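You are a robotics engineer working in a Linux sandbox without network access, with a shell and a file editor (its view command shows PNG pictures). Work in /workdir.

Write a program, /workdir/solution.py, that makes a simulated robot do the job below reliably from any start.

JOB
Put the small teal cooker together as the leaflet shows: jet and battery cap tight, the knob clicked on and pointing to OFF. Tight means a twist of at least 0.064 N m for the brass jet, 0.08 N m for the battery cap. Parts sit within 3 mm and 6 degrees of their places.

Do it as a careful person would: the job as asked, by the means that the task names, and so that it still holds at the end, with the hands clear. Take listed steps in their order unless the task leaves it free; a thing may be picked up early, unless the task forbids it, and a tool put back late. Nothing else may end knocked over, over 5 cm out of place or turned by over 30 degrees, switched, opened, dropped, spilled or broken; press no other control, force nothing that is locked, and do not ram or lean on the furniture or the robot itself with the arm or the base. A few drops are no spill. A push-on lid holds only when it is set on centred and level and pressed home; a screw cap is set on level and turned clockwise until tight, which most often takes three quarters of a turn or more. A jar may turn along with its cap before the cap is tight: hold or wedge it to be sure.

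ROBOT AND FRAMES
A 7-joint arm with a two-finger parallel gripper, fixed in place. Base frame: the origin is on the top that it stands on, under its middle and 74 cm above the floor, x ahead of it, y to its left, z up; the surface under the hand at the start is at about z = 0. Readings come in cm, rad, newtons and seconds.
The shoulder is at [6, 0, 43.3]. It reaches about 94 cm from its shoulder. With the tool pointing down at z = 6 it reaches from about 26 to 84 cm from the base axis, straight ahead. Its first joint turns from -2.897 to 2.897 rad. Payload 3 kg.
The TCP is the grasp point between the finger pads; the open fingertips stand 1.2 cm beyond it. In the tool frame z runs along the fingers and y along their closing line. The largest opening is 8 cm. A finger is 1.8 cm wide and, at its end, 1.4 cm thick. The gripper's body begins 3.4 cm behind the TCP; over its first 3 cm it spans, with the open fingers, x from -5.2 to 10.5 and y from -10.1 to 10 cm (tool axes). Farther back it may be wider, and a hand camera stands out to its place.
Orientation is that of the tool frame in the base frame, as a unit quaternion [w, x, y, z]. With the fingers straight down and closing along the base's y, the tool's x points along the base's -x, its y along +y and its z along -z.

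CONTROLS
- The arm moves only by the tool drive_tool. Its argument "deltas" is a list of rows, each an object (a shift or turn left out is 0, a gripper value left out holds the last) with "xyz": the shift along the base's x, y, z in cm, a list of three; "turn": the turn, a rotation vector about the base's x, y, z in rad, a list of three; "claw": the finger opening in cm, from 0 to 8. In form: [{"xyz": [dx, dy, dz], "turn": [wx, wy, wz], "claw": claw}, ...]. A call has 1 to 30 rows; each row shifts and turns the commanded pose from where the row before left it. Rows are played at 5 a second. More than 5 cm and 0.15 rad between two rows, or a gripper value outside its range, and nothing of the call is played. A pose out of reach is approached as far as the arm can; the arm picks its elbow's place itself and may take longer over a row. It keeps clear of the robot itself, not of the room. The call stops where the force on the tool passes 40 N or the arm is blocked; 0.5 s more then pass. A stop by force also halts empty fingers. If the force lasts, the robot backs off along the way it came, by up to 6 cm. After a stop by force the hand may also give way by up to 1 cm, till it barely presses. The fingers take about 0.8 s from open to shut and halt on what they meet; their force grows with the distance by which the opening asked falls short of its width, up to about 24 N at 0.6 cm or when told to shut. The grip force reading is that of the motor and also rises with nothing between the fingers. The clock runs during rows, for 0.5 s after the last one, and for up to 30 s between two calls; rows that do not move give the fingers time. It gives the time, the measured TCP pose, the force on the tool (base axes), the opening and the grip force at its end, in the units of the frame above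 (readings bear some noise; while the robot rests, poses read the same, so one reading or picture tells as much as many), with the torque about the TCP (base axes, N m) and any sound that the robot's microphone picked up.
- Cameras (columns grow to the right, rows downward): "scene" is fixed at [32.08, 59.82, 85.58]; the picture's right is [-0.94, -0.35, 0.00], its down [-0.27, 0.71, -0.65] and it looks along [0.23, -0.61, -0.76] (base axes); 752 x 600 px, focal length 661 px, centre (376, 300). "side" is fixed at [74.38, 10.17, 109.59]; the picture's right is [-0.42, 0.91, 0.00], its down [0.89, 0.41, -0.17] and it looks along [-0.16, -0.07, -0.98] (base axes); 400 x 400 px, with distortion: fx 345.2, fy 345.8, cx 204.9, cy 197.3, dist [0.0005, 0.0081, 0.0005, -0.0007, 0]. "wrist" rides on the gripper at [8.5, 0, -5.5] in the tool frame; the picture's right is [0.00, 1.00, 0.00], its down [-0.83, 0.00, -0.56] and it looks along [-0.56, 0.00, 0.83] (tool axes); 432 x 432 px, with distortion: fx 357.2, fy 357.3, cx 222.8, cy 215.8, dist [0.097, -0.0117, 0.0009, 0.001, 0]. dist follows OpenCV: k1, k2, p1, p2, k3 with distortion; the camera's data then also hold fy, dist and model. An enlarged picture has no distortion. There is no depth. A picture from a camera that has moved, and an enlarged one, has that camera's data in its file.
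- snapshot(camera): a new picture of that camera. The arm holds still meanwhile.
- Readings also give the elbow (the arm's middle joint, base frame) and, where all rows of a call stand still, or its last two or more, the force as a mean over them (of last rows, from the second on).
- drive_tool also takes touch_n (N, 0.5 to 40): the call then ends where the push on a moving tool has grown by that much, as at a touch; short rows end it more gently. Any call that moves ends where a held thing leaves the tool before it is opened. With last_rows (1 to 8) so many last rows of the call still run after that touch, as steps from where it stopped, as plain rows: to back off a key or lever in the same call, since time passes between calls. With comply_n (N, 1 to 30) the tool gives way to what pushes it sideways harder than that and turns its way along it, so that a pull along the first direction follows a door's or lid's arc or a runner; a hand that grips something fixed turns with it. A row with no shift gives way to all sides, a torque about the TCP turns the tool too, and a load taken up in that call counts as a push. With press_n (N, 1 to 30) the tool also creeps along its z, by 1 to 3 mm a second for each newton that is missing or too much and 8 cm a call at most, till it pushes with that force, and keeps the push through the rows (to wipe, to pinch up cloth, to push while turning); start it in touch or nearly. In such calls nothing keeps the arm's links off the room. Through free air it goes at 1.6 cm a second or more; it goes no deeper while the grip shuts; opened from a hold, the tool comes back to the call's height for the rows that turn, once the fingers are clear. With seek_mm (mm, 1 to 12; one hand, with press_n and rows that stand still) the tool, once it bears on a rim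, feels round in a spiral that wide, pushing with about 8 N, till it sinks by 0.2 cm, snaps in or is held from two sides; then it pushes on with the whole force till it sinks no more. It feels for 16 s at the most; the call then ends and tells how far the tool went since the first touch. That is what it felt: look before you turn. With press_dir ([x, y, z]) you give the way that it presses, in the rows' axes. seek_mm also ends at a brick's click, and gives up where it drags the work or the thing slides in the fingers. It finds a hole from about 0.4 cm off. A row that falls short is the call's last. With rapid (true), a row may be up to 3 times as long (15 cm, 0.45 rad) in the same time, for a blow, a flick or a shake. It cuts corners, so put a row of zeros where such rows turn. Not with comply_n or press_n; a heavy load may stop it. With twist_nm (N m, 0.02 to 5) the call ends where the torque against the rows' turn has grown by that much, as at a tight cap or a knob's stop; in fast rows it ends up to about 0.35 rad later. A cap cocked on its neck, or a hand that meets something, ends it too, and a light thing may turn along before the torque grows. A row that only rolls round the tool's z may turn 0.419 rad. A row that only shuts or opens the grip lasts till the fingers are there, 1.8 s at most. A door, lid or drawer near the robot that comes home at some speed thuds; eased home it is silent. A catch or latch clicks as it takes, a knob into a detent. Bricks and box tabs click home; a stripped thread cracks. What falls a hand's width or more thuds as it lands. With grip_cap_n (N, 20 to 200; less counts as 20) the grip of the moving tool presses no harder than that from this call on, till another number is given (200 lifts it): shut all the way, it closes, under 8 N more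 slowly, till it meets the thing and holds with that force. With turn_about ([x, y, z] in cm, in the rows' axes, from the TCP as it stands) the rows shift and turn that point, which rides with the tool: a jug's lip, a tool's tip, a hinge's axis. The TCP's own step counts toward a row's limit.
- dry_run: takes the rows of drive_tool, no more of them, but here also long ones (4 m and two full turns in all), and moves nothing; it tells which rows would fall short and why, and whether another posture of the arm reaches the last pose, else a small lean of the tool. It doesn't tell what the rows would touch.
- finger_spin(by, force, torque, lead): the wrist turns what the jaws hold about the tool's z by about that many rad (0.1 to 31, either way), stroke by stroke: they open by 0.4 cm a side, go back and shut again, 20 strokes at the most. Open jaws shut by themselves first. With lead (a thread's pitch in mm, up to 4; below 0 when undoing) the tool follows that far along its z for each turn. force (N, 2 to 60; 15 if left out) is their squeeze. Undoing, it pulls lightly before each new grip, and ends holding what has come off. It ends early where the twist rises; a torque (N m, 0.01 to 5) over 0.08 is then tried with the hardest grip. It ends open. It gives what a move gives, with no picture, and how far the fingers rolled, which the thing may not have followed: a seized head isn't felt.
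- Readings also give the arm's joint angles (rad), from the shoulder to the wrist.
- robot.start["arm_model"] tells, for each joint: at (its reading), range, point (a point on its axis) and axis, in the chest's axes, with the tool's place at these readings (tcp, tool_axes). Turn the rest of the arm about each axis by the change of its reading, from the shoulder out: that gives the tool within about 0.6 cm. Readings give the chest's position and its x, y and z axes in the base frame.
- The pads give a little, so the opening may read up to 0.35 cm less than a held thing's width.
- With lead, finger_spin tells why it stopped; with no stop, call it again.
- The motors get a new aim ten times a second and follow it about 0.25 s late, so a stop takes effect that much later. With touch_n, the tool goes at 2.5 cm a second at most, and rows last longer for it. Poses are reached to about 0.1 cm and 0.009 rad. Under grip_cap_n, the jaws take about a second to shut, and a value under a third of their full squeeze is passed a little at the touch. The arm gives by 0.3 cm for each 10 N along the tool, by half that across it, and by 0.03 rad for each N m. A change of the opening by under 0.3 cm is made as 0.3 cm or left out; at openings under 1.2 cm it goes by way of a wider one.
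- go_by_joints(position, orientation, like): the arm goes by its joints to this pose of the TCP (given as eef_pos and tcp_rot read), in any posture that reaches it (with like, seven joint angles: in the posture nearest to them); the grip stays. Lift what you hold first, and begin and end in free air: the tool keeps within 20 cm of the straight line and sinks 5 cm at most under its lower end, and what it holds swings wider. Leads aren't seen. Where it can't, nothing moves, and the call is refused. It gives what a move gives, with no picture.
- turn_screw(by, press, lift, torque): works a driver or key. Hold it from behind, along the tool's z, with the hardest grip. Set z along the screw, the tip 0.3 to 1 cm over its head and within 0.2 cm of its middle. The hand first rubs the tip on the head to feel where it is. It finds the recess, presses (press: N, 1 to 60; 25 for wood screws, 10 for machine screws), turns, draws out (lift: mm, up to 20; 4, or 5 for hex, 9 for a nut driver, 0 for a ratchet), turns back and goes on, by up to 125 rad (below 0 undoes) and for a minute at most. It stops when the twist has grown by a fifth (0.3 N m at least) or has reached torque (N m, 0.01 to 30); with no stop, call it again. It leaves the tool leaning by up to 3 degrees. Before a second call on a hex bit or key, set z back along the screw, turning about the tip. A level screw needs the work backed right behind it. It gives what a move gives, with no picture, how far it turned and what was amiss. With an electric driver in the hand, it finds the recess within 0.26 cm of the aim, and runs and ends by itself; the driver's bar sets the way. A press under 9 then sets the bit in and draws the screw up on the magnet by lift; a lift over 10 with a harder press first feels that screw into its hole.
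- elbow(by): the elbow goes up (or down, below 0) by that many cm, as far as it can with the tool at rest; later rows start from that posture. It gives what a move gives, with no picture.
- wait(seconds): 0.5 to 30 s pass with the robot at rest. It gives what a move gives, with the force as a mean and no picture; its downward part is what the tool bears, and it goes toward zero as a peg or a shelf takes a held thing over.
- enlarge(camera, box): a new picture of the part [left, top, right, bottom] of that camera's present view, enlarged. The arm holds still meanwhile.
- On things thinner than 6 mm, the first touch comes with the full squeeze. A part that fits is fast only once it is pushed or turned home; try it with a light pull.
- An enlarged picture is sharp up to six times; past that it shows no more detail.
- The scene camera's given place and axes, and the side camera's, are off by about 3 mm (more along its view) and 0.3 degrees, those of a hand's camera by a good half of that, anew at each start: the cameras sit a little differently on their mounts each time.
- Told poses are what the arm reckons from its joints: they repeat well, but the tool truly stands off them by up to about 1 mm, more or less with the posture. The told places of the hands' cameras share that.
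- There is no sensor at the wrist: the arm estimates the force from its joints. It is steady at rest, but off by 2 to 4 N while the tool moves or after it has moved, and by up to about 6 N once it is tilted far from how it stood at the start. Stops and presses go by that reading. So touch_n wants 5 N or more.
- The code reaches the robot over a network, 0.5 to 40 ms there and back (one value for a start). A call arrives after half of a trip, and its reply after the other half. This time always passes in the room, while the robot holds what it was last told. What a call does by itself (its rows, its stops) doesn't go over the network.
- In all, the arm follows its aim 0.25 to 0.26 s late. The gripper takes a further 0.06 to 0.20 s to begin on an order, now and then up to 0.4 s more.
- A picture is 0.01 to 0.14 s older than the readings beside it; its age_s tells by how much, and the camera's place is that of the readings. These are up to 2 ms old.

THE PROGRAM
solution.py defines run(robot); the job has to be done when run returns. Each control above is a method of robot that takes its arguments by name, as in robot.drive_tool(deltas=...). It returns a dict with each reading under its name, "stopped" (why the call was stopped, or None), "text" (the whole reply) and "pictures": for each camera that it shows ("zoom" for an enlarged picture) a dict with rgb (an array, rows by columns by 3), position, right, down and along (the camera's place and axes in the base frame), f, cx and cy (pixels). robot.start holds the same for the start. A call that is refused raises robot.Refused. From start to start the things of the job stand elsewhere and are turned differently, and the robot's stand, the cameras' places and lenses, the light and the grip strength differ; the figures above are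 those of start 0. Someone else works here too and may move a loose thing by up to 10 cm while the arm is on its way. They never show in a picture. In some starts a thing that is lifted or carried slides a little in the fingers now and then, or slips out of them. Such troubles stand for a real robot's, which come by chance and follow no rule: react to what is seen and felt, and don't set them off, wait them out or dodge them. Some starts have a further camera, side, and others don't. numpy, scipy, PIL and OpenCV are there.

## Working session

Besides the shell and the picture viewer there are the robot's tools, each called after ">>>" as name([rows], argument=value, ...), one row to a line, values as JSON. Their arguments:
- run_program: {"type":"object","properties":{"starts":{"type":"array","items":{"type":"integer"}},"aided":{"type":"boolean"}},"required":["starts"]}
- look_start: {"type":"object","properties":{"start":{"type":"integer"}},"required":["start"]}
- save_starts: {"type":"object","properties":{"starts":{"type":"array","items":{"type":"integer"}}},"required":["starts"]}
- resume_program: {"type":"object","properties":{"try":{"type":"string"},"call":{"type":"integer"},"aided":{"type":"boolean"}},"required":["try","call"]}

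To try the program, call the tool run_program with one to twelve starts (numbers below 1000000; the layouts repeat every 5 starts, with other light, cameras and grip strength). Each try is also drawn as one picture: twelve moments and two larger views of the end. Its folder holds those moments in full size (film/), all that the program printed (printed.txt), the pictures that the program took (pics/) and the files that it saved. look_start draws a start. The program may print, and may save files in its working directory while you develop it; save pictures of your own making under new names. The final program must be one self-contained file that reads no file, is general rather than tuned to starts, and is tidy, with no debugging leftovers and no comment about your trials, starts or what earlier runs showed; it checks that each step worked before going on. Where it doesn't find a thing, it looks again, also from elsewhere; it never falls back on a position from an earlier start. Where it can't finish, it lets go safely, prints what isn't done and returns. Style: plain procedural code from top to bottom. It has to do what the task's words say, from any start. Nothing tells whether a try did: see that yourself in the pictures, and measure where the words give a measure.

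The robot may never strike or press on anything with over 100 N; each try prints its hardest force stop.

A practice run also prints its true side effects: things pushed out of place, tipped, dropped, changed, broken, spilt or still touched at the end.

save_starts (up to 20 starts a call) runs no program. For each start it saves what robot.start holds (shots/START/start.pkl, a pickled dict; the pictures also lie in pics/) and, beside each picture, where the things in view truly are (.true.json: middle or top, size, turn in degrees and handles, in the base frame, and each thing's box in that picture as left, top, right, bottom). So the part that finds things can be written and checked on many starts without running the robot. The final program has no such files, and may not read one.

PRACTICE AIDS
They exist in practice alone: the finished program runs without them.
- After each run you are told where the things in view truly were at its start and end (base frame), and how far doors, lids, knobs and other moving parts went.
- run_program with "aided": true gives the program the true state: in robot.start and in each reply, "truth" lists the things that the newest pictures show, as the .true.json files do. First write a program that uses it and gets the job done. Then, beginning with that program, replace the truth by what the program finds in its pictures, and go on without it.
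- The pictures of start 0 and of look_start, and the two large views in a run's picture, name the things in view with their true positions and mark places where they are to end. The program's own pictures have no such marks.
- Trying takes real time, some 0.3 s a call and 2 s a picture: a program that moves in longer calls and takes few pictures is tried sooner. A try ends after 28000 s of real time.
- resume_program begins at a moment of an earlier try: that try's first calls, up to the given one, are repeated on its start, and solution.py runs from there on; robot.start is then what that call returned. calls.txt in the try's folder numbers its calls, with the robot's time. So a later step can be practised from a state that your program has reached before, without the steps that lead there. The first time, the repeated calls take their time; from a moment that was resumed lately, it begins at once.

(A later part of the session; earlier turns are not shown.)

```bash
cd /workdir; wc -l src/*.py; cat src/f_steps.py
```

```text
  105 src/a_head.py
  147 src/b_shapes.py
  239 src/c_arm.py
  175 src/d_vision.py
  396 src/e_look.py
  439 src/f_steps.py
 1501 total
# ---------------------------------------------------------------------------------------------- handling

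def spins(period):
    """Turns about the z axis in steps of a period, or in small steps where any turn will do."""
    return np.array([turn(z=angle) for angle in np.arange(0, 360, period or 10)])


def twist_reach(name):
    """How far a part's turn about its axis is searched when it is looked at again, in degrees."""
    return {0: 0, 60: 30, 90: 45, 360: 12}[SHAPES[name].period]


def grip_on(name, lean, tips):
    """The tool's pose in a part's frame while it holds the part."""
    corner = 1.2 * np.cos(np.radians(lean)) + 0.9 * np.sin(np.radians(abs(lean)))
    return shift(PARTS[name].offset, 0, tips + corner) @ tool_axes(0, lean)


def seat_of(job, name):
    """The pose at which a part comes to rest on the cooker, with its x towards the back, where OFF is."""
    return job.things['cooker'] @ shift(*PARTS[name].site, PARTS[name].seat) @ turn(z=90)


def things_under(job, name, pose):
    """The things that a part at a pose lies on, in or against."""
    points = moved(pose, SHAPES[name].points[::5])
    names = [other for other, place in job.things.items()
             if apart(place, pose) < 1 or shape_distance(SHAPES[other], place, points).min() < -0.2]
    return names + ['ground'] + [other for other, box in job.boxes.items() if other in ('cooker', 'holder')
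                                 and box_distance(*box, place_of(pose)[None])[0] < 0.3]


def fingertip_height(tools, opening):
    """The height of the fingertips' lowest corner."""
    return moved(tools, lattice([-0.9, 0.9], [-opening / 2 - 1.2, opening / 2 + 1.2], [1.2]))[..., 2].min(-1)


def hover_over(job, name, leans):
    """Go to a pose just short of the best grip on a part. Returns the tool's pose for that grip.

    A part that doesn't stand upright is taken at any lean, with the fingertips kept above its lowest point.
    """
    part, pose, period = PARTS[name], job.things[name], SHAPES[name].period
    options = [(spin @ grip_on(name, lean, tips), 0.03 * abs(lean) + (lean < 0) + 3 * (tips - part.tips[0]))
               for spin in spins(period * (part.has_flats and not lies_on_side(pose))) for tips in part.tips
               for lean in (leans if is_upright(pose) else range(-160, 161, 8))]
    grips, costs = map(np.array, zip(*options))
    tools = pose @ grips
    floor = lowest_z(name, pose) + (0.1 if is_upright(pose) else 0.2)
    rises = (floor - fingertip_height(tools, job.opening)).clip(min=0)
    tools[:, 2, 3] += rises
    is_usable = (rises < 1.1) & (tilt(tools) > 110) & (np.abs(tools[:, 2, 1]) < 0.45)
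    grips, tools, costs = grips[is_usable], tools[is_usable], (costs + rises + 6 * np.abs(tools[:, 2, 1]))[is_usable]
    if not is_usable.any():
        raise NoWay(f'the {name} offers no grip')
    choices = np.stack([backed_off(tools), tools, shift(z=1.5) @ tools], 1)
    gaps = np.min([clearance(job, choices[:, k], job.opening, things_under(job, name, pose)) for k in range(3)], 0)
    costs += strain(job.arm, tools) + strain(job.arm, choices[:, 0]) + 2 * np.maximum(0, 1.5 - gaps)
    if period == 360:
        costs += strain(job.arm, seat_of(job, name) @ grips).clip(max=20)
    return tools[travel_to_best(job, choices, np.where(gaps > 0, costs, np.inf))]


def backed_off(tools):
    """Poses from which the hand comes to low grips, and to which it draws back: behind and above them."""
    ahead = tools[..., :3, 2] * [1, 1, 0]
    behind = tools @ shift(z=-4)
    behind[..., :3, 3] += [0, 0, 1.5] - 2 * ahead
    return behind


def get_clear(job):
    """Lift the hand off its work: straight up, or backwards where the robot's stand is in the way."""
    below = [pose[2, 3] + SHAPES[name].height for name, pose in job.things.items()
             if name not in ('cooker', job.held) and apart(pose, job.tool) < SHAPES[name].radius + 3]
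    lowest = lowest_z(job.held, job.things[job.held]) if job.held else job.tool[2, 3] - 1.5
    raised = shift(z=np.clip(max(below + [4]) + 1.5 - lowest, 0, 12)) @ job.tool
    balls = hand_balls(job, job.opening)[len(BODY_BALLS):]
    rising = moved(line(job.tool, raised, [0.3, 0.6, 1]), balls[:, :3])
    if lowest > 5 or (box_distance(*job.boxes['plate'], rising) - balls[:, 3]).min() > 2:
        go_straight(job, raised)
        return
    behind = backed_off(job.tool)
    if job.held:
        go_straight(job, shift(z=max(0, 2.45 - lowest)) @ job.tool)
    go_straight(job, shift(*place_of(behind - job.tool) * [0.4, 0.4, 0.1]) @ job.tool)
    go_straight(job, behind)


def reach_for(job, name, leans):
    """Bring the open jaws round a part, and make sure that it lies between them."""
    stands = is_upright(job.things[name])
    if stands:
        job.things[name] = level(job.things[name])
    set_jaws(job, PARTS[name].width + PLAY)
    goal, touches = hover_over(job, name, leans), 0
    for reach, least in ((0.8, GOOD_FIT if stands else 0.22), (0.5, 0.22), (0.4, 0.22), (0.4, 0.22), (0.4, 0.22)):
        before = job.things[name]
        if in_sight(expected_view(job, job.tool), SHAPES[name], before, neighbours(job, name, before)).sum() > 40:
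            pose, score = measure(job, name, before, [reach, reach, 0.005, 0.1, 0.1, twist_reach(name) * stands],
                                  shift(*place_of(before)))
            if score < least:
                break
            job.things[name] = level(pose) if stands else pose
        if PARTS[name].has_flats and stands:
            goal = job.things[name] @ np.linalg.inv(before) @ goal
        else:
            goal = shift(*place_of(job.things[name] - before)) @ goal
        if is_near(job.tool, goal, 0.2, 5):
            return
        if is_near(job.tool, goal, 4, 180) or not feel_towards(job, goal @ shift(z=-3.3), 0.5):
            touches += feel_towards(job, goal, 0.4)
        if touches == 2 and is_near(job.tool, goal, 0.8, 5):
            goal = shift(z=job.tool[2, 3] + 0.1 - goal[2, 3]) @ goal
    get_clear(job)
    lose(job, name)
    raise Setback(f'the {name} is not where it was seen')


def pick_up(job, name):
    reach_for(job, name, PARTS[name].leans)
    set_jaws(job, 0)
    if abs(job.opening - PARTS[name].width) > 0.25:
        set_jaws(job, PARTS[name].width + PLAY)
        get_clear(job)
        lose(job, name)
        raise Setback(f'the jaws did not close on the {name} as they should')
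    job.setbacks_in_hand = job.snaps = 0
    job.held, job.grip = name, np.linalg.inv(job.tool) @ job.things[name]
    job.grip[1, 3] = 0
    if name == 'battery':
        job.boxes.setdefault('holder', (job.things[name], (-1.2, -1.2, 0), (1.2, 1.2, 1.2)))
    get_clear(job)


def lean_of_grip(job):
    """The tool's lean against the held part's axis, in degrees."""
    return np.degrees(np.arctan2(job.grip[0, 2], -job.grip[2, 2]))


def free_spots(job, name, shunned=None):
    """The places on the boards, between those where parts have lain, that leave a part the most room.

    Where it is to be moved away from a shunned pose, only places that are wholly free count.
    """
    radius = SHAPES[name].radius
    spots = np.array([(first + second) / 2 for first in job.homes for second in job.homes
                      if np.linalg.norm(first - second) < 25 and tuple(first) <= tuple(second)]).reshape(-1, 3)
    gaps = [box_distance(*job.boxes[box], spots) for box in {'cooker', 'holder'} & set(job.boxes)]
    gaps += [np.linalg.norm(spots[:, :2] - middle_of(other, pose)[:2], axis=1) - extent(other)
             for other, pose in job.things.items() if other not in (name, 'cooker')]
    if shunned is not None:
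        gaps.append(np.linalg.norm(spots - place_of(shunned), axis=1) - 8)
    room = np.min(gaps, 0) - radius
    costs = np.maximum(0, 5 - room) + 0.03 * np.linalg.norm(spots - place_of(job.tool), axis=1)
    costs += np.maximum(0, 22 - np.linalg.norm((spots - job.arm.points[0])[:, :2], axis=1))
    return [spots[number] for number in np.argsort(costs) if shunned is None or room[number] > 0][:5]


def put_down(job, shunned=None):
    """Set a held part down on a free spot: upright, or on its side where the grip allows no more."""
    if job.held is None:
        return
    name = job.held
    axes = np.array([tool_axes(yaw, lean) for yaw, lean in lattice(np.arange(0, 360, 30), np.arange(-48, 67, 3))])
    errors = np.abs(tilt(axes @ job.grip) - 90 * (abs(lean_of_grip(job)) > 95))
    axes, errors = axes[errors < 25], errors[errors < 25]
    axes[:, :2, 3] = -moved(axes @ job.grip, np.array([[0, 0, SHAPES[name].height / 2]]))[:, 0, :2]
    axes[:, 2, 3] = -np.minimum(lowest_z(name, axes @ job.grip), fingertip_height(axes, job.opening + PLAY))
    spots = free_spots(job, name, shunned)
    if not spots:
        raise NoWay(f'there is no free spot for the {name}')
    tools = np.concatenate([shift(*spot) @ axes for spot in spots])
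    gaps = clearance(job, tools, job.opening + PLAY, ['ground'])
    costs = strain(job.arm, tools) + np.add.outer(0.2 * np.arange(len(spots)), 0.25 * errors).ravel()
    costs += 2 * np.maximum(0, 1.5 - gaps)
    goal = tools[travel_to_best(job, np.stack([shift(z=3) @ tools, tools], 1), np.where(gaps > 0.2, costs, np.inf))]
    feel_towards(job, shift(z=0.6) @ goal, 0.4)
    feel_towards(job, shift(z=-0.1) @ goal, 0.13)
    job.held = None
    set_jaws(job, PARTS[name].width + PLAY)
    get_clear(job)
    pose = job.things[name]
    if tilt(pose) < 30:
        job.things[name] = shift(z=BOARD - pose[2, 3]) @ level(pose)
    else:
        lose(job, name)


def locate(job, name):
    if name not in job.things:
        find_parts(job, [name])
        if name not in job.things:
            raise Setback(f'the {name} was not found')


def make_room(job, name):
    """Move the nearest loose part that can be taken away from a part that the hand cannot get at."""
    pose = job.things[name]
    gaps = {other: shape_distance(SHAPES[other], job.things[other], middle_of(name, pose)[None])[0]
            for other in PARTS if other in job.things and other not in (name, *job.done)}
    for other in sorted((other for other in gaps if gaps[other] < 11 and free_spots(job, other, pose)), key=gaps.get):
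        try:
            pick_up(job, other)
        except NoWay:
            continue
        put_down(job, pose)
        return
    lose(job, name)
    raise NoWay(f'the hand cannot get at the {name}')


def fetch(job, name):
    """Get a part into the fingers in a grip that it can be fitted with; stand it up or make room as needed."""
    for _ in range(5):
        locate(job, name)
        try:
            pick_up(job, name)
        except NoWay:
            make_room(job, name)
            continue
        if PARTS[name].least_lean < lean_of_grip(job) < max(PARTS[name].leans) + 5:
            return
        put_down(job)
    raise Setback(f'no good grip on the {name} was found')


def measure_grip(job):
    """See where the held part sits along the jaws' line, whether it has slid in the fingers, and how far."""
    name, expected = job.held, job.things[job.held]
    twist = 0.5 if PARTS[name].has_flats else min(twist_reach(name), 4)
    pose, score = measure(job, name, expected, [0.3, 0.15, 0.3, 0.5, 4, twist], level(job.tool))
    if score < 0.5:
        slid, slid_score = measure(job, name, expected, [0.9, 0.07, 1.2, 0.5, 24, min(twist, 1)], level(job.tool))
        if slid_score > score + 0.05:
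            pose, score = slid, slid_score
    if score < GOOD_FIT:
        raise Setback(f'the {name} is not seen clearly in the fingers')
    grip = np.linalg.inv(job.tool) @ drawn_towards(job, name, pose, expected)
    job.grip = shift(y=grip[1, 3] - job.grip[1, 3]) @ job.grip
    if not is_near(grip, job.grip, 0.1, 2):
        job.grip = grip
    job.things[name] = job.tool @ job.grip


def peeking_offset(job, guide, above):
    """The shift of the tool, from a pose above the site, that shows the camera most of the guide."""
    best = (-np.inf, None)
    for back, up in lattice([-3, -1.5, 0, 1.5, 3, 4.5, 6], [0, 2, 4]):
        tool = shift(*level(above)[:3, :3] @ [-back, 0, up]) @ above
        others = [(SHAPES[name], job.things[name]) for name in job.done if name != guide]
        others.append((SHAPES[job.held], tool @ job.grip))
        share = in_sight(expected_view(job, tool), SHAPES[guide], job.things[guide], others).mean()
        best = max(best, (share - 0.012 * (abs(back) + up), np.linalg.inv(above) @ tool), key=lambda pair: pair[0])
    return best[1]


def carry_to_cooker(job, name):
    """Bring the held part over its place. Returns its seat as measured there, and the lift that clears the site."""
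    part = PARTS[name]
    seats = seat_of(job, name) @ spins(0 if name == 'jet' else SHAPES[name].period)
    top = max(pose[2, 3] + SHAPES[other].height for other, pose in job.things.items()
              if other not in (name, 'cooker', 'boss') and apart(pose, seats[0]) < 1) if job.done else part.entry
    lift = shift(z=max(top, DECK) + 0.9 - part.seat)
    held_from = np.linalg.inv(job.grip)
    peek = peeking_offset(job, part.guide, lift @ seats[0] @ held_from)
    choices = np.stack([lift @ seats @ held_from @ peek, lift @ seats @ held_from,
                        shift(z=max(0, part.entry - 2.5 - part.seat)) @ seats @ held_from], 1)
    gaps = np.minimum(clearance(job, choices[:, 0], job.opening),
                      clearance(job, choices[:, 2], job.opening + PLAY, things_under(job, name, seats[0])))
    costs = strain(job.arm, choices[:, 0]) + strain(job.arm, choices[:, 2]) + 2 * np.maximum(0, 1.5 - gaps)
    seat = seats[travel_to_best(job, choices, np.where(gaps > 0, costs, np.inf))]
    guide, score = measure(job, part.guide, job.things[part.guide], [0.5, 0.5, 0.05, 0.1, 0.1, 0])
    if score < GOOD_FIT:
        job.cooker_in_doubt = True
        raise Setback(f'the {part.guide} is not where it was seen')
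    return shift(*(guide - seat)[:2, 3]) @ seat, lift


def set_down(job, name):
    """Lower the held part onto its place until it bears, let it go and see how it lies.

    Where it bears too high, the tool feels round for the way in.
    """
    part = PARTS[name]
    seat, lift = carry_to_cooker(job, name)
    measure_grip(job)
    for _ in range(3):
        goal = seat @ np.linalg.inv(job.grip)
        go_straight(job, lift @ goal)
        feel_towards(job, shift(z=part.entry + 0.4 - part.seat) @ goal, 0.3)
        feel_towards(job, shift(z=-0.5) @ goal, 0.13)
        measure_grip(job)
        if job.things[name][2, 3] > part.release:
            take_in(job, job.robot.drive_tool(deltas=[{}] * 5, press_n=10, seek_mm=4, press_dir=[0, 0, -1]))
            measure_grip(job)
        if job.things[name][2, 3] < part.release:
            job.held = None
            set_jaws(job, part.width + PLAY)
            inspect(job, name, seat)
            return
        get_clear(job)
        measure_grip(job)
    job.cooker_in_doubt = True
    raise Setback(f'the {name} does not go into its place')


def inspect(job, name, expected):
    """Draw the open hand back and measure how a part lies, from a second side where it seems amiss."""
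    get_clear(job)
    middle = middle_of(name, expected)
    for swing in (0, 80):
        move_to_view(job, middle, 12 + 2 * extent(name), heading(job.tool) - inward(job, middle) + swing, 0)
        pose, score = measure(job, name, expected, [0.5, 0.5, 0.7, 5, 5, twist_reach(name)])
        if score > 0.4:
            job.things[name] = drawn_towards(job, name, pose, expected)
            if lies_in_place(job, name, expected[2, 3] + 0.2):
                return
    if score <= 0.4:
        lose(job, name)
        raise Setback(f'the {name} is not seen in its place')


def lies_in_place(job, name, highest):
    """Whether a part was last seen centred, level and rightly turned on its site, no higher than given."""
    if name not in job.things or job.held == name:
        return False
    pose, period = np.linalg.inv(seat_of(job, name)) @ job.things[name], SHAPES[name].period
    twist = (heading(pose) + period / 2) % period - period / 2 if period >= 90 else 0
    return (apart(pose, np.eye(4)) < 0.27 and tilt(pose) < 4.5 and abs(twist) < 4.5
            and PARTS[name].end - 0.25 < job.things[name][2, 3] < highest)


def screw_home(job, name):
    """Turn a part that sits on its thread clockwise until the twist has risen well past its torque.

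    Where the fingers slide round it instead, they squeeze harder and ask for a smaller margin.
    """
    part = PARTS[name]
    reach_for(job, name, leans=(0,))
    for margin, force in ((1.6, 15), (1.6, 15), (1.6, 15), (1.3, 60), (1.1, 60)):
        reply = take_in(job, job.robot.finger_spin(by=20, force=force, torque=margin * part.torque, lead=part.pitch))
        if reply['stopped']:
            break
    set_jaws(job, part.width + PLAY)
    inspect(job, name, shift(z=part.end - job.things[name][2, 3]) @ job.things[name])
    if 'torque asked for' not in str(reply['stopped']):
        raise Setback(f'the {name} did not come tight')


def click_home(job, name):
    """Press on the knob with the shut fingertips, a little harder each time, until it snaps onto its stem."""
    knob = job.things[name]
    set_jaws(job, 0)
    tools = np.array([level(knob) @ shift(z=SHAPES[name].height + 1.2) @ tool_axes(yaw) for yaw in (0, 180)])
    choices = np.stack([shift(z=2) @ tools, tools], 1)
    goal = tools[travel_to_best(job, choices, strain(job.arm, tools))]
    go_straight(job, shift(z=0.7) @ goal)
    feel_towards(job, shift(z=-0.6) @ goal, 0.13)
    depth, snaps = 0.0, job.snaps
    while job.snaps == snaps and job.push < 32 and depth < 2:
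        depth += 0.15
        take_in(job, job.robot.drive_tool(deltas=[{'xyz': [0, 0, -0.15]}]))
    take_in(job, job.robot.drive_tool(deltas=[{'xyz': [0, 0, (depth + 0.5) / 3]}] * 3))
    set_jaws(job, 5)
    inspect(job, name, knob)
    if not job.snaps:
        fetch(job, name)
        raise Setback(f'the {name} did not click')


def fit_part(job, name):
    """One step of the leaflet, taken up at whatever stage it has reached."""
    part = PARTS[name]
    if job.held != name or job.cooker_in_doubt or job.setbacks_in_hand > 1:
        put_down(job)
    if job.cooker_in_doubt:
        find_cooker(job)
        job.cooker_in_doubt = False
    locate(job, name)
    if not lies_in_place(job, name, part.seat + 0.2):
        if job.held is None:
            fetch(job, name)
        set_down(job, name)
        if not lies_in_place(job, name, part.seat + 0.2):
            raise Setback(f'the {name} does not lie as it should')
    if part.pitch:
        screw_home(job, name)
    if name == 'knob':
        click_home(job, name)
    if not lies_in_place(job, name, part.end + 0.2):
        raise Setback(f'the {name} is not home')
    job.done.append(name)


def persist(job, step, *arguments, tries=7):
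    """Try a step until it works. Returns whether it did."""
    for attempt in range(tries):
        try:
            if attempt:
                get_clear(job)
            step(job, *arguments)
            return True
        except (Setback, job.robot.Refused) as setback:
            job.setbacks_in_hand = job.setbacks_in_hand + 1 if job.held else 0
            print(f'Setback: {setback}.')
    return False


def begin(robot):
    """The state of the job at its start."""
    model, chest = robot.start['arm_model'], np.array(robot.start['chest position'])
    tool = shift(*(chest + model['tcp']))
    tool[:3, :3] = Rotation.from_matrix(np.transpose(model['tool_axes'])).as_matrix()
    low, high = np.transpose(model['range'])
    arm = SimpleNamespace(at=np.array(model['at']), low=low, high=high, points=chest + model['point'], tool=tool,
                          axes=model['axis'] / np.linalg.norm(model['axis'], axis=1, keepdims=True))
    plate = (shift(*arm.points[0] - [0, 0, 33.3]), (-30, -12.5, -3), (8.7, 21.5, 0))
    ground = (np.eye(4), (-999, -999, -99), (999, 999, BOARD))
    job = SimpleNamespace(robot=robot, arm=arm, mount=np.eye(4), boxes={'plate': plate, 'ground': ground}, things={},
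                          last_seen={}, homes=[], done=[], held=None, grip=None, setbacks_in_hand=0,
                          snaps=0, cooker_in_doubt=False)
    take_in(job, robot.start)
    job.eye = np.linalg.inv(job.tool) @ camera_pose(robot.start['pictures']['wrist'])
    return job


def run(robot):
    job = begin(robot)
    if persist(job, find_cooker, tries=2) and persist(job, calibrate_camera, tries=3):
        find_parts(job, list(PARTS))
        for name in PARTS:
            if not persist(job, fit_part, name):
                break
            print(f'The {name} is in place.')
    persist(job, put_down, tries=2)
    persist(job, get_clear, tries=1)
    missing = [name for name in PARTS if name not in job.done]
    print(f'Not done: {", ".join(missing)}.' if missing else 'The cooker is put together.')
```

```bash
cd /workdir; cat src/a_head.py src/b_shapes.py src/c_arm.py
```

```text
"""Put the small gas cooker together in the order of its leaflet.

Lengths are in cm. A pose is a 4 x 4 matrix in the base frame. The frame of a part lies in the middle of its
underside. The cooker's frame lies on the table under the burner, with y towards the cooker's back.
"""
from types import SimpleNamespace

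import cv2
import numpy as np
from scipy.ndimage import maximum_filter
from scipy.optimize import least_squares
from scipy.spatial.transform import Rotation


class Setback(Exception):
    """A move or a look did not turn out as planned; the step may be tried anew."""


class NoWay(Setback):
    """None of the poses that would do can be reached without meeting something."""


# ---------------------------------------------------------------------------------------------- poses

def shift(x=0.0, y=0.0, z=0.0):
    pose = np.eye(4)
    pose[:3, 3] = x, y, z
    return pose


def turn(x=0.0, y=0.0, z=0.0):
    """A turn by a rotation vector given in degrees."""
    pose = np.eye(4)
    pose[:3, :3] = Rotation.from_rotvec([x, y, z], degrees=True).as_matrix()
    return pose


def offsets(steps):
    """Poses for rows of three shifts and a rotation vector in degrees."""
    steps = np.atleast_2d(steps)
    poses = np.tile(np.eye(4), (len(steps), 1, 1))
    poses[:, :3, :3] = Rotation.from_rotvec(steps[:, 3:], degrees=True).as_matrix()
    poses[:, :3, 3] = steps[:, :3]
    return poses


def place_of(pose):
    return pose[:3, 3]


def heading(pose):
    return np.degrees(np.arctan2(pose[1, 0], pose[0, 0]))


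def tilt(pose):
    return np.degrees(np.arccos(np.clip(pose[..., 2, 2], -1, 1)))


def level(pose):
    return shift(*place_of(pose)) @ turn(z=heading(pose))


def is_upright(pose):
    return tilt(pose) < 6


def lies_on_side(pose):
    return abs(tilt(pose) - 90) < 50


def rotation_between(first, second):
    return Rotation.from_matrix(second[:3, :3] @ first[:3, :3].T).as_rotvec()


def apart(first, second):
    """The distance between two poses as seen from above."""
    return np.linalg.norm(first[:2, 3] - second[:2, 3])


def is_near(first, second, distance, angle):
    """Whether two poses differ by less than a distance and an angle in degrees."""
    return (np.linalg.norm(place_of(first - second)) < distance
            and np.degrees(np.linalg.norm(rotation_between(first, second))) < angle)


def moved(pose, points):
    return points @ np.swapaxes(pose[..., :3, :3], -1, -2) + pose[..., None, :3, 3]


def tool_axes(yaw, lean=0.0):
    """Fingers down, the camera's side towards yaw, the fingertips swung to that side by lean."""
    return turn(z=yaw) @ turn(x=180) @ turn(y=lean)


def lattice(*axes):
    return np.stack(np.meshgrid(*axes, indexing='ij'), -1).reshape(-1, len(axes))


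def box_distance(pose, low, high, points):
    """The distance of points from a box, below 0 inside it."""
    local = moved(np.linalg.inv(pose), points)
    beyond = np.maximum(np.array(low) - local, local - np.array(high))
    return np.linalg.norm(np.maximum(beyond, 0), axis=-1) + np.minimum(beyond.max(-1), 0)


# ---------------------------------------------------------------------------------------------- shapes

BOARD, DECK = 1.0, 6.2
BURNER, VALVE, IGNITER = (0.0, 0.0), (7.0, -13.8), (-7.0, -13.8)


def outline(corners):
    """The sides of a closed polygon."""
    return list(zip(corners, corners[1:] + corners[:1]))


def ring_points(radius, z, count):
    angles = np.arange(count) * 2 * np.pi / count
    return np.column_stack([radius * np.cos(angles), radius * np.sin(angles), np.full(count, z)])


def circle(x, y, radius, z):
    return outline(list(ring_points(radius, z, 10) + [x, y, 0]))


def rectangle(x0, x1, half_width, z):
    return outline([(x0, -half_width, z), (x1, -half_width, z), (x1, half_width, z), (x0, half_width, z)])


def repeated(lines, count):
    """Lines repeated evenly round the z axis."""
    return [moved(turn(z=360 * k / count), np.array(line, float)) for k in range(count) for line in lines]


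def make_shape(profile, faint=(), lines=(), faint_lines=(), boxes=(), period=0):
    """A thing turned from a profile of (radius, height) corners, with straight edges and boxes added.

    Each corner gives a round edge, and each outer wall gives points for its silhouette. Faint corners, given by
    their numbers, the walls under them and faint lines count only where the thing lies on its side. It looks the
    same again after a turn by period degrees; 0 stands for any turn.
    """
    edges = []
    for number, ((radius, z), (next_radius, next_z)) in enumerate(outline(profile)):
        if radius > 0:
            points = ring_points(radius, z, int(24 + 16 * min(radius, 4)))
            edges += [(point, np.cross([0, 0, 1], point), 'round', number in faint) for point in points]
        if next_z > z + 0.9 and abs(next_radius - radius) < 0.1:
            edges += [(point, (0, 0, 1), 'wall', number + 1 in faint)
                      for height in np.arange(z + 0.15, next_z - 0.1, 0.15)
                      for point in ring_points(radius, height, 40)]
    for number, (start, end) in enumerate(np.array([*lines, *faint_lines], float)):
        along = np.linspace(0.12, 0.88, int(3 + 4 * min(np.linalg.norm(end - start), 3)))
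        edges += [(start + share * (end - start), end - start, 'straight', number >= len(lines)) for share in along]
    points, tangents, kinds, is_faint = map(np.array, zip(*edges))
    section = np.zeros((500, 600), np.uint8)
    cv2.fillPoly(section, [np.round(np.array(profile) * 50).astype(np.int32)], 1)
    return SimpleNamespace(points=points, tangents=tangents / np.linalg.norm(tangents, axis=1, keepdims=True),
                           is_straight=kinds == 'straight', is_wall=kinds == 'wall', is_faint=is_faint,
                           boxes=boxes, period=period,
                           section=cv2.erode(section, np.ones((3, 3), np.uint8)),
                           bore=np.min(profile, 0)[0], radius=np.max(profile, 0)[0], shoulder=np.max(profile, 0)[1],
                           height=points[:, 2].max())


SHAPES = {
    'jet': make_shape(
        [(0, 0), (0.7, 0), (0.7, 1.3), (0.59, 1.3), (0.35, 1.7), (0, 1.7)], faint=(1, 2), period=60,
        lines=repeated([((-0.4, 0.7, z), (0.4, 0.7, z)) for z in (0, 1.3)], 6),
        faint_lines=repeated([((0.81, 0, 0), (0.81, 0, 1.3)), ((0.59, 0, 1.3), (0.35, 0, 1.7))], 6)),
    'mixing tube': make_shape(
        [(1.28, 0), (2.15, 0), (2.15, 0.39), (1.7, 0.39), (1.7, 4.04), (1.55, 4.2), (1.28, 4.2)], period=90,
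        lines=repeated([((1.62, y, 0.94), (1.62, y, 2.46)) for y in (-0.56, 0.56)], 4)),
    'air collar': make_shape([(1.78, 0), (2.12, 0), (2.12, 1.4), (1.87, 1.4), (1.78, 1.29)]),
    'spill dish': make_shape(
        [(2.45, 0), (5.5, 0), (5.5, 0.68), (7.3, 0.68), (7.3, 1.6), (7.05, 1.6), (7.05, 0.95), (5.27, 0.95),
         (5.27, 0.3), (2.72, 0.3), (2.72, 1.6), (2.44, 1.6)], faint=(6, 8, 9)),
    'burner cup': make_shape(
        [(1.8, 0), (2.17, 0), (2.17, 1.02), (2.9, 1.02), (2.9, 2.08), (2.6, 2.08), (2.48, 1.96), (2.48, 1.33),
         (1.09, 1.33), (1.09, 1.02), (1.8, 1.02)], faint=(9,)),
    'flame ring': make_shape([(1.9, 0), (2.4, 0), (2.4, 0.6), (2.9, 0.6), (2.9, 1.7), (2.0, 1.7), (1.9, 1.58)]),
    'burner disc': make_shape([(0, 0), (1.8, 0), (1.8, 0.6), (2.79, 0.6), (2.79, 1.18), (0, 1.45)]),
    'battery': make_shape(
        [(0, 0), (0.7, 0), (0.7, 1.2), (0.7, 3.36), (0.7, 4.8), (0.65, 4.86), (0.26, 4.86), (0.26, 5.0), (0, 5.0)],
        faint=(1, 2, 6)),
    'battery cap': make_shape(
        [(1.11, 0), (1.45, 0), (1.46, 2.62), (1.42, 2.74), (0, 2.8), (0, 2.4), (1.11, 2.4)], faint=(2,)),
    'dial ring': make_shape([(0.88, 0), (2.6, 0), (2.6, 0.7), (2.45, 0.87), (0.88, 0.87)]),
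    'knob': make_shape(
        [(0, 0), (2.1, 0), (2.1, 1.25), (0, 1.25)], period=360, boxes=[((-2, -0.6, 1.2), (2, 0.6, 2.6))],
        lines=rectangle(0.3, 1.79, 0.14, 2.71) + [((-1.9, y, 1.25), (1.9, y, 1.25)) for y in (-0.65, 0.65)]),
    'pot rest': make_shape(
        [(8.5, 0), (9.4, 0), (9.4, 1.0), (8.5, 1.0)], period=90, lines=repeated(rectangle(4.2, 9.4, 0.28, 6.6), 4),
        boxes=np.sort(repeated([((4.2, -0.25, 5.6), (9.4, 0.25, 6.5)), ((8.5, -0.25, 1), (9.4, 0.25, 6.5))], 4), 1)),
    'boss': make_shape(
        [(0, 0), (8, 0), (8, 2.2), (5.59, 2.2), (5.59, 0.01), (1.18, 0.01), (1.18, 0.86), (1.05, 1.0), (0.3, 1.0),
         (0.3, 1.57), (0.2, 1.7), (0, 1.7)], faint=(1, 2)),
    'stem': make_shape([(0, 0), (0.8, 0), (0.8, 0.8), (0.7, 0.9), (0.34, 0.9), (0.34, 1.98), (0.25, 2.1), (0, 2.1)]),
    'battery tube': make_shape([(0.79, 0), (1.05, 0), (1.05, 1.6), (0.86, 1.6), (0.79, 1.48)], faint=(0,)),
    'cooker': make_shape(
        [(5.59, 4), (8, 4), (8, DECK), (5.59, DECK)], faint=(0, 1, 2), period=360,
        boxes=[((-12.4, -17.4, 0), (12.4, 11.4, 3.9)), ((-12.4, -17.4, 0), (12.4, -6, 6.1)),
               ((-12.4, 6, 0), (12.4, 11.4, 6.1)), ((-12.4, -6, 0), (-6, 6, 6.1)), ((6, -6, 0), (12.4, 6, 6.1))],
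        lines=outline([(-12.5, -17.5, DECK), (12.5, -17.5, DECK), (12.5, 11.5, DECK), (-12.5, 11.5, DECK)]) * 3
        + circle(*VALVE, 0.75, 7.05) + circle(*IGNITER, 1.06, 7.8)),
}

TOP_FACES = {
    'jet': (0.47, 1.5, 'golden'), 'mixing tube': (1.45, 4.2, 'light'), 'air collar': (2.0, 1.4, 'golden'),
    'spill dish': (6.0, 0.95, 'light'), 'burner cup': (1.8, 1.35, 'light'), 'flame ring': (2.45, 1.7, 'golden'),
    'burner disc': (1.5, 1.3, 'dark'), 'battery': (0.45, 4.9, 'grey'), 'battery cap': (0.8, 2.7, 'dark'),
    'dial ring': (1.7, 0.9, 'grey'), 'knob': (1.7, 1.28, 'dark'), 'pot rest': (8.95, 1.0, 'dark'),
}
BATTERY_BAND = (0.3, 4.1, 'golden')

FEATURES = {'boss': shift(*BURNER, 4.0), 'stem': shift(*VALVE, DECK), 'battery tube': shift(*IGNITER, DECK)}


PLAY = 1.2


def make_part(site, guide, entry, seat, width, tips, release=None, end=None, offset=0.0, has_flats=False, pitch=0.0,
              torque=0.0, leans=(0, 15, 28, 40), least_lean=-5):
    """How a part is held and where it goes.

    guide is the thing that it is centred on. Its underside meets that thing at the height entry, may be let go
    below release, comes to rest at seat, and lies at end once it is screwed or pressed home. The jaws hold it
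    over width, offset from its middle, with the fingertips at one of the heights tips above its underside.
    Standing, it is taken at one of the tool's leans; after a fall, any lean down to least_lean will do.
    """
    return SimpleNamespace(site=site, guide=guide, entry=entry, seat=seat, release=release or seat + 0.3,
                           end=end or seat, width=width, tips=tips, offset=offset, has_flats=has_flats, pitch=pitch,
                           torque=torque, leans=leans, least_lean=least_lean)


PARTS = {
    'jet': make_part(BURNER, 'boss', 5.7, 5.4, 1.45, (0.22, 0.68), release=5.55, end=5.0, has_flats=True, pitch=1.0,
                     torque=0.064),
    'mixing tube': make_part(BURNER, 'boss', 5.0, 4.0, 3.4, (2.0, 2.8), leans=(0, 15, 28)),
    'air collar': make_part(BURNER, 'mixing tube', 8.2, 4.38, 4.22, (0.2, 0.65), leans=(0, 15, 28, 35)),
    'spill dish': make_part(BURNER, 'mixing tube', 6.2, 5.5, 5.45, (0.5,)),
    'burner cup': make_part(BURNER, 'mixing tube', 8.2, 7.2, 5.75, (0.5,)),
    'flame ring': make_part(BURNER, 'burner cup', 9.3, 8.7, 5.77, (0.72,)),
    'burner disc': make_part(BURNER, 'flame ring', 10.4, 9.8, 5.5, (0.3,), release=10.25),
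    'battery': make_part(IGNITER, 'battery tube', 7.8, 4.0, 1.35, (1.6, 2.3, 3.2), release=6.9,
                         leans=(0, 28, 52, 60, 66), least_lean=-50),
    'battery cap': make_part(IGNITER, 'battery tube', 7.8, 7.17, 2.83, (0.8, 1.5), end=6.6, pitch=2.0, torque=0.08),
    'dial ring': make_part(VALVE, 'stem', 7.1, 6.2, 5.13, (0.12,), leans=(0, 15, 28, 40, 48)),
    'knob': make_part(VALVE, 'stem', 8.3, 7.3, 4.2, (0.2,), end=7.2, leans=(0, 15, 28, 40, 48)),
    'pot rest': make_part(BURNER, 'spill dish', 6.8, 6.2, 0.6, (5.1,), offset=5.2, has_flats=True),
}


# ---------------------------------------------------------------------------------------------- the arm

def forward(arm, joints):
    """The tool's poses for rows of joint angles, with a point on each joint's axis and its direction."""
    chain = np.tile(np.eye(4), (len(joints), 1, 1))
    points, axes = [], []
    for point, axis, angles in zip(arm.points, arm.axes, np.degrees(joints - arm.at).T):
        points.append(moved(chain, point[None])[:, 0])
        axes.append(chain[:, :3, :3] @ axis)
        chain = chain @ shift(*point) @ offsets(np.outer(angles, np.r_[0, 0, 0, axis])) @ shift(*-point)
    return chain @ arm.tool, np.stack(points, 1), np.stack(axes, 1)


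def solve(arm, poses):
    """Joint angles with the elbow up for tool poses, and how far they stay from their ends (-1: out of reach)."""
    poses = np.asarray(poses)
    wrists = poses[:, :3, 3] - 20 * poses[:, :3, 2] - arm.points[0]
    joints = np.tile([0, 0.3, 0, 2.0, 0, 1.0, 0], (len(poses), 1))
    joints[:, 0] = np.arctan2(wrists[:, 1], wrists[:, 0])
    middle = (arm.low[6] + arm.high[6]) / 2
    roll = joints[:, 0] - np.arctan2(-poses[:, 0, 1], poses[:, 1, 1])
    joints[:, 6] = (roll - middle + np.pi) % (2 * np.pi) + middle - np.pi
    for _ in range(40):
        reached, points, axes = forward(arm, joints)
        turns = Rotation.from_matrix(poses[:, :3, :3] @ np.swapaxes(reached[:, :3, :3], 1, 2)).as_rotvec()
        errors = np.hstack([(poses - reached)[:, :3, 3] / 30, turns])
        slopes = np.concatenate([np.cross(axes, reached[:, None, :3, 3] - points) / 30, axes], 2)
        slopes[:, 2] = 0
        damped = np.swapaxes(slopes, 1, 2) @ slopes + 1e-4 * np.eye(6)
        steps = (slopes @ np.linalg.solve(damped, errors[..., None]))[..., 0]
        joints = np.clip(joints + steps / np.maximum(1, np.abs(steps).max(1, keepdims=True) / 0.4), arm.low, arm.high)
    margins = np.minimum(joints - arm.low, arm.high - joints).min(1)
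    return joints, np.where(np.linalg.norm(errors, axis=1) < 0.003, margins, -1)


def strain(arm, poses):
    """A cost for poses near the joints' ends or with the wrist stretched straight; infinite out of reach."""
    joints, margins = solve(arm, poses)
    cost = 5 * np.maximum(0, 0.3 - margins) + 5 * np.maximum(0, 0.35 - joints[:, 5]) + 0.1 * np.abs(joints[:, 4])
    return np.where(margins > 0.05, cost + 0.08 * np.abs(joints[:, 6]), np.inf)


BODY_BALLS = np.vstack([
    lattice([-1.4, 0, 1.4], np.arange(-6, 7), [-4.2], [0.8]),
    lattice([-0.8, 0.8], np.linspace(-9.4, 9.4, 20), [-4.3], [0.8]),
    lattice([-1.5, 1.5], np.arange(-6, 7, 2), [-6.2], [1.7]),
    lattice([0], [-8.2, 8.2], [-6.2], [2.1]),
    lattice([0], np.linspace(-7.2, 7.2, 7), [-8.2], [3.2]),
    lattice([-4.4, -3], [-1, 1], [-5.2, -7, -8.5], [1]),
    lattice([0], [0], [-14, -19, -24], [5.5]),
    [(8.8, 0, -7, 2.3), (5, 0, -8.5, 1.2)]])


def hand_balls(job, opening):
    """Balls (x, y, z, radius) in the tool's frame that fill the hand's body, its fingers and what they hold."""
    sides = np.array([-1, 1])
    balls = [BODY_BALLS, lattice([0], sides * (opening / 2 + 0.7), [0.4, -0.8], [0.9]),
             lattice([0], sides * (opening / 2 + 1.4), [-2.4], [1.3])]
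    if job.held:
        shape = SHAPES[job.held]
        rims = np.vstack([ring_points(shape.radius, z, 24) for z in (0, shape.shoulder)])
        balls.append(np.pad(moved(job.grip, rims), ((0, 0), (0, 1))))
    return np.vstack(balls)


def shape_distance(shape, pose, points):
    """The distance of points from a thing, taken as a plain ring with its boxes."""
    local = moved(np.linalg.inv(pose), points)
    radii = np.hypot(local[..., 0], local[..., 1])
    outside = np.maximum(radii - shape.radius, shape.bore - radii)
    above = np.maximum(local[..., 2] - shape.shoulder, -local[..., 2])
    ring = np.hypot(outside.clip(min=0), above.clip(min=0)) + np.maximum(outside, above).clip(max=0)
    return np.min([ring, *(box_distance(np.eye(4), *box, local) for box in shape.boxes)], 0)


def clearance(job, tools, opening, work=()):
    """For each tool pose, the least distance between the hand and the known things.

    The fingers and what they hold may come near the things that are named as the work.
    """
    balls = hand_balls(job, opening)
    centres = moved(np.asarray(tools), balls[:, :3])
    gaps = {name: shape_distance(SHAPES[name], pose, centres) for name, pose in job.things.items()
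            if name not in (job.held, 'cooker', 'boss')}
    gaps.update({name: box_distance(*box, centres) for name, box in job.boxes.items()})
    from_axis = np.linalg.norm((centres - job.arm.points[0])[..., :2], axis=-1)
    gaps['column'] = np.maximum(from_axis - 10.5, 10 - centres[..., 2])
    for name in set(work) & set(gaps):
        gaps[name][..., len(BODY_BALLS):] = np.inf
    return (np.min(list(gaps.values()), 0) - balls[:, 3]).min(-1)


def take_in(job, reply, aim=None):
    """Note a reply's readings. Raises a Setback where the held part has left the fingers.

    Rows count from the commanded pose, job.aim, which the arm meets with a small random error.
    """
    w, x, y, z = reply['tcp_rot']
    job.tool = shift(*reply['eef_pos'])
    job.tool[:3, :3] = Rotation.from_quat([x, y, z, w]).as_matrix()
    job.joints, job.opening = np.array(reply['joint angles']), reply['opening']
    job.push = reply['contact_force'][2]
    job.snaps += sum('snap' in text for text in reply['text'].splitlines() if text.startswith('heard'))
    is_kept = aim is not None and not reply['stopped'] and is_near(aim, job.tool, 0.15, 1)
    job.aim = line(aim, job.tool, [0.25])[0] if is_kept else job.tool
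    if job.held:
        name = job.held
        job.things[name] = job.tool @ job.grip
        if 'left the tool' in str(reply['stopped']) or job.opening < 0.6 * PARTS[name].width:
            job.held = None
            lose(job, name)
            raise Setback(f'the {name} slipped out of the fingers')
    return reply


def lose(job, name):
    """Forget a thing's pose, but keep it as the place to search first."""
    if name in job.things:
        job.last_seen[name] = job.things.pop(name)


def rows_along(start, path):
    return [{'xyz': (place_of(after) - place_of(before)).tolist(), 'turn': rotation_between(before, after).tolist()}
            for before, after in zip([start, *path], path)]


def follow(job, path, **options):
    """Drive the tool through a list of poses. Returns why it was stopped, or None."""
    for first in range(0, len(path), 30):
        poses = path[first:first + 30]
        stopped = take_in(job, job.robot.drive_tool(deltas=rows_along(job.aim, poses), **options), poses[-1])['stopped']
        if stopped:
            return stopped
    return None


def line(start, goal, shares):
    """Poses at these shares of the straight way between two poses."""
    poses = offsets(np.outer(shares, np.r_[0, 0, 0, np.degrees(rotation_between(start, goal))])) @ start
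    poses[:, :3, 3] = place_of(start) + np.outer(shares, place_of(goal) - place_of(start))
    return poses


def paced(job, path):
    """Those poses of a finely divided path that make rows with a gentle start and stop, slower with a load."""
    shifts = np.linalg.norm(np.diff(path[:, :3, 3], axis=0), axis=1)
    turns = Rotation.from_matrix(path[1:, :3, :3] @ np.swapaxes(path[:-1, :3, :3], 1, 2)).magnitude()
    effort = np.r_[0, np.cumsum(np.maximum(shifts / (2.5 if job.held else 4.0), turns / 0.12) + 1e-9)]
    speeds = np.minimum(np.arange(int(effort[-1]) + 3), np.arange(int(effort[-1]) + 3)[::-1])
    marks = np.cumsum(np.minimum(0.35 + 0.35 * speeds, 1))
    return path[np.minimum(np.searchsorted(effort, marks / marks[-1] * effort[-1]), len(path) - 1)]


def arrive(job, path):
    stopped = follow(job, path)
    if stopped:
        raise Setback(f'a move was stopped: {stopped}')
    if not is_near(job.tool, path[-1], 0.4, 2):
        raise Setback('the arm fell short of a pose')


def go_straight(job, goal):
    arrive(job, paced(job, line(job.tool, goal, np.linspace(0, 1, 300))))


def feel_towards(job, goal, step):
    """Move slowly in a straight line. Returns True where the tool met something on the way."""
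    count = int(np.linalg.norm(place_of(goal - job.tool)) / step) + 1
    return bool(follow(job, line(job.tool, goal, np.arange(1, count + 1) / count), touch_n=9))


def way_to(job, goal):
    """A path to a pose, raised where and as far as it takes to pass over the known things.

    It follows the joints, but takes a held part along the straight line where the arm can.
    """
    shares = np.linspace(0, 1, 900)
    path = forward(job.arm, job.joints + np.outer(shares, solve(job.arm, [goal])[0][0] - job.joints))[0]
    path = path @ line(np.linalg.inv(path[0]) @ job.tool, np.linalg.inv(path[-1]) @ goal, shares)
    if job.held:
        straight = path.copy()
        straight[:, :3, 3] = line(job.tool, goal, shares)[:, :3, 3]
        is_in_reach = solve(job.arm, straight[45::90])[1].min() > 0.12
        if is_in_reach and clearance(job, shift(z=25) @ straight[::45], 8).min() > 2:
            path = straight
    at_ends = clearance(job, path[[0, -1]], job.opening).min() - 0.2
    gone = np.r_[0, np.cumsum(np.linalg.norm(np.diff(path[:, :3, 3], axis=0), axis=1))]
    blocked = gone[::12][clearance(job, path[::12], job.opening) < min(1.5, at_ends)]
    beyond = np.maximum(blocked.min(initial=999) - gone, gone - blocked.max(initial=-999))
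    best = (min(0.3, at_ends), None)
    for height in (0, 10, 12, 14, 16, 19, 23, 28, 34, 40):
        floor = np.maximum(path[:, 2, 3], height - (beyond - 3).clip(min=0))
        rise = line(path[0], shift(z=floor[0] - path[0, 2, 3]) @ path[0], shares)
        sink = line(shift(z=floor[-1] - goal[2, 3]) @ goal, goal, shares)
        raised = np.concatenate([rise, path, sink])
        raised[len(shares):-len(shares), 2, 3] = floor
        gap = clearance(job, raised[::12], job.opening).min()
        if gap >= min(1.5, at_ends):
            return paced(job, raised)
        if gap > best[0] + 0.05:
            best = (gap, paced(job, raised))
    return best[1]


def is_allowed(job, path):
    """Whether the robot finds a path within its reach and clear of itself."""
    chosen = np.unique(np.linspace(len(path) - 1, 0, 26).astype(int))
    return 'would fall short' not in job.robot.dry_run(deltas=rows_along(job.aim, [path[k] for k in chosen]))


def restore_posture(job):
    """Bring the arm back to its elbow-up posture, with the tool at rest, where it has strayed far from it."""
    joints, margins = solve(job.arm, [job.tool])
    if margins[0] > 0.05 and np.abs(joints[0] - job.joints).max() > 0.6:
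        swing = forward(job.arm, np.linspace(job.joints, joints[0], 20))[0]
        if clearance(job, swing, job.opening).min() > 2:
            x, y, z, w = Rotation.from_matrix(job.tool[:3, :3]).as_quat().tolist()
            try:
                take_in(job, job.robot.go_by_joints(position=place_of(job.tool).tolist(), orientation=[w, x, y, z],
                                                    like=joints[0].tolist()))
            except job.robot.Refused:
                pass


def travel_to_best(job, choices, costs):
    """Go to the first pose of the cheapest choice whose poses can all be reached. Returns that choice's number."""
    restore_posture(job)
    for number in np.argsort(costs)[:30]:
        path = way_to(job, choices[number][0]) if np.isfinite(costs[number]) else None
        if path is not None and is_allowed(job, [*path[::-1][::len(path) // 20 + 1][::-1], *choices[number][1:]]):
            arrive(job, path)
            return number
    raise NoWay('there is no clear way to the pose that is needed')


def set_jaws(job, opening):
    take_in(job, job.robot.drive_tool(deltas=[{'claw': float(min(opening, 8))}, {}]), job.aim)
```

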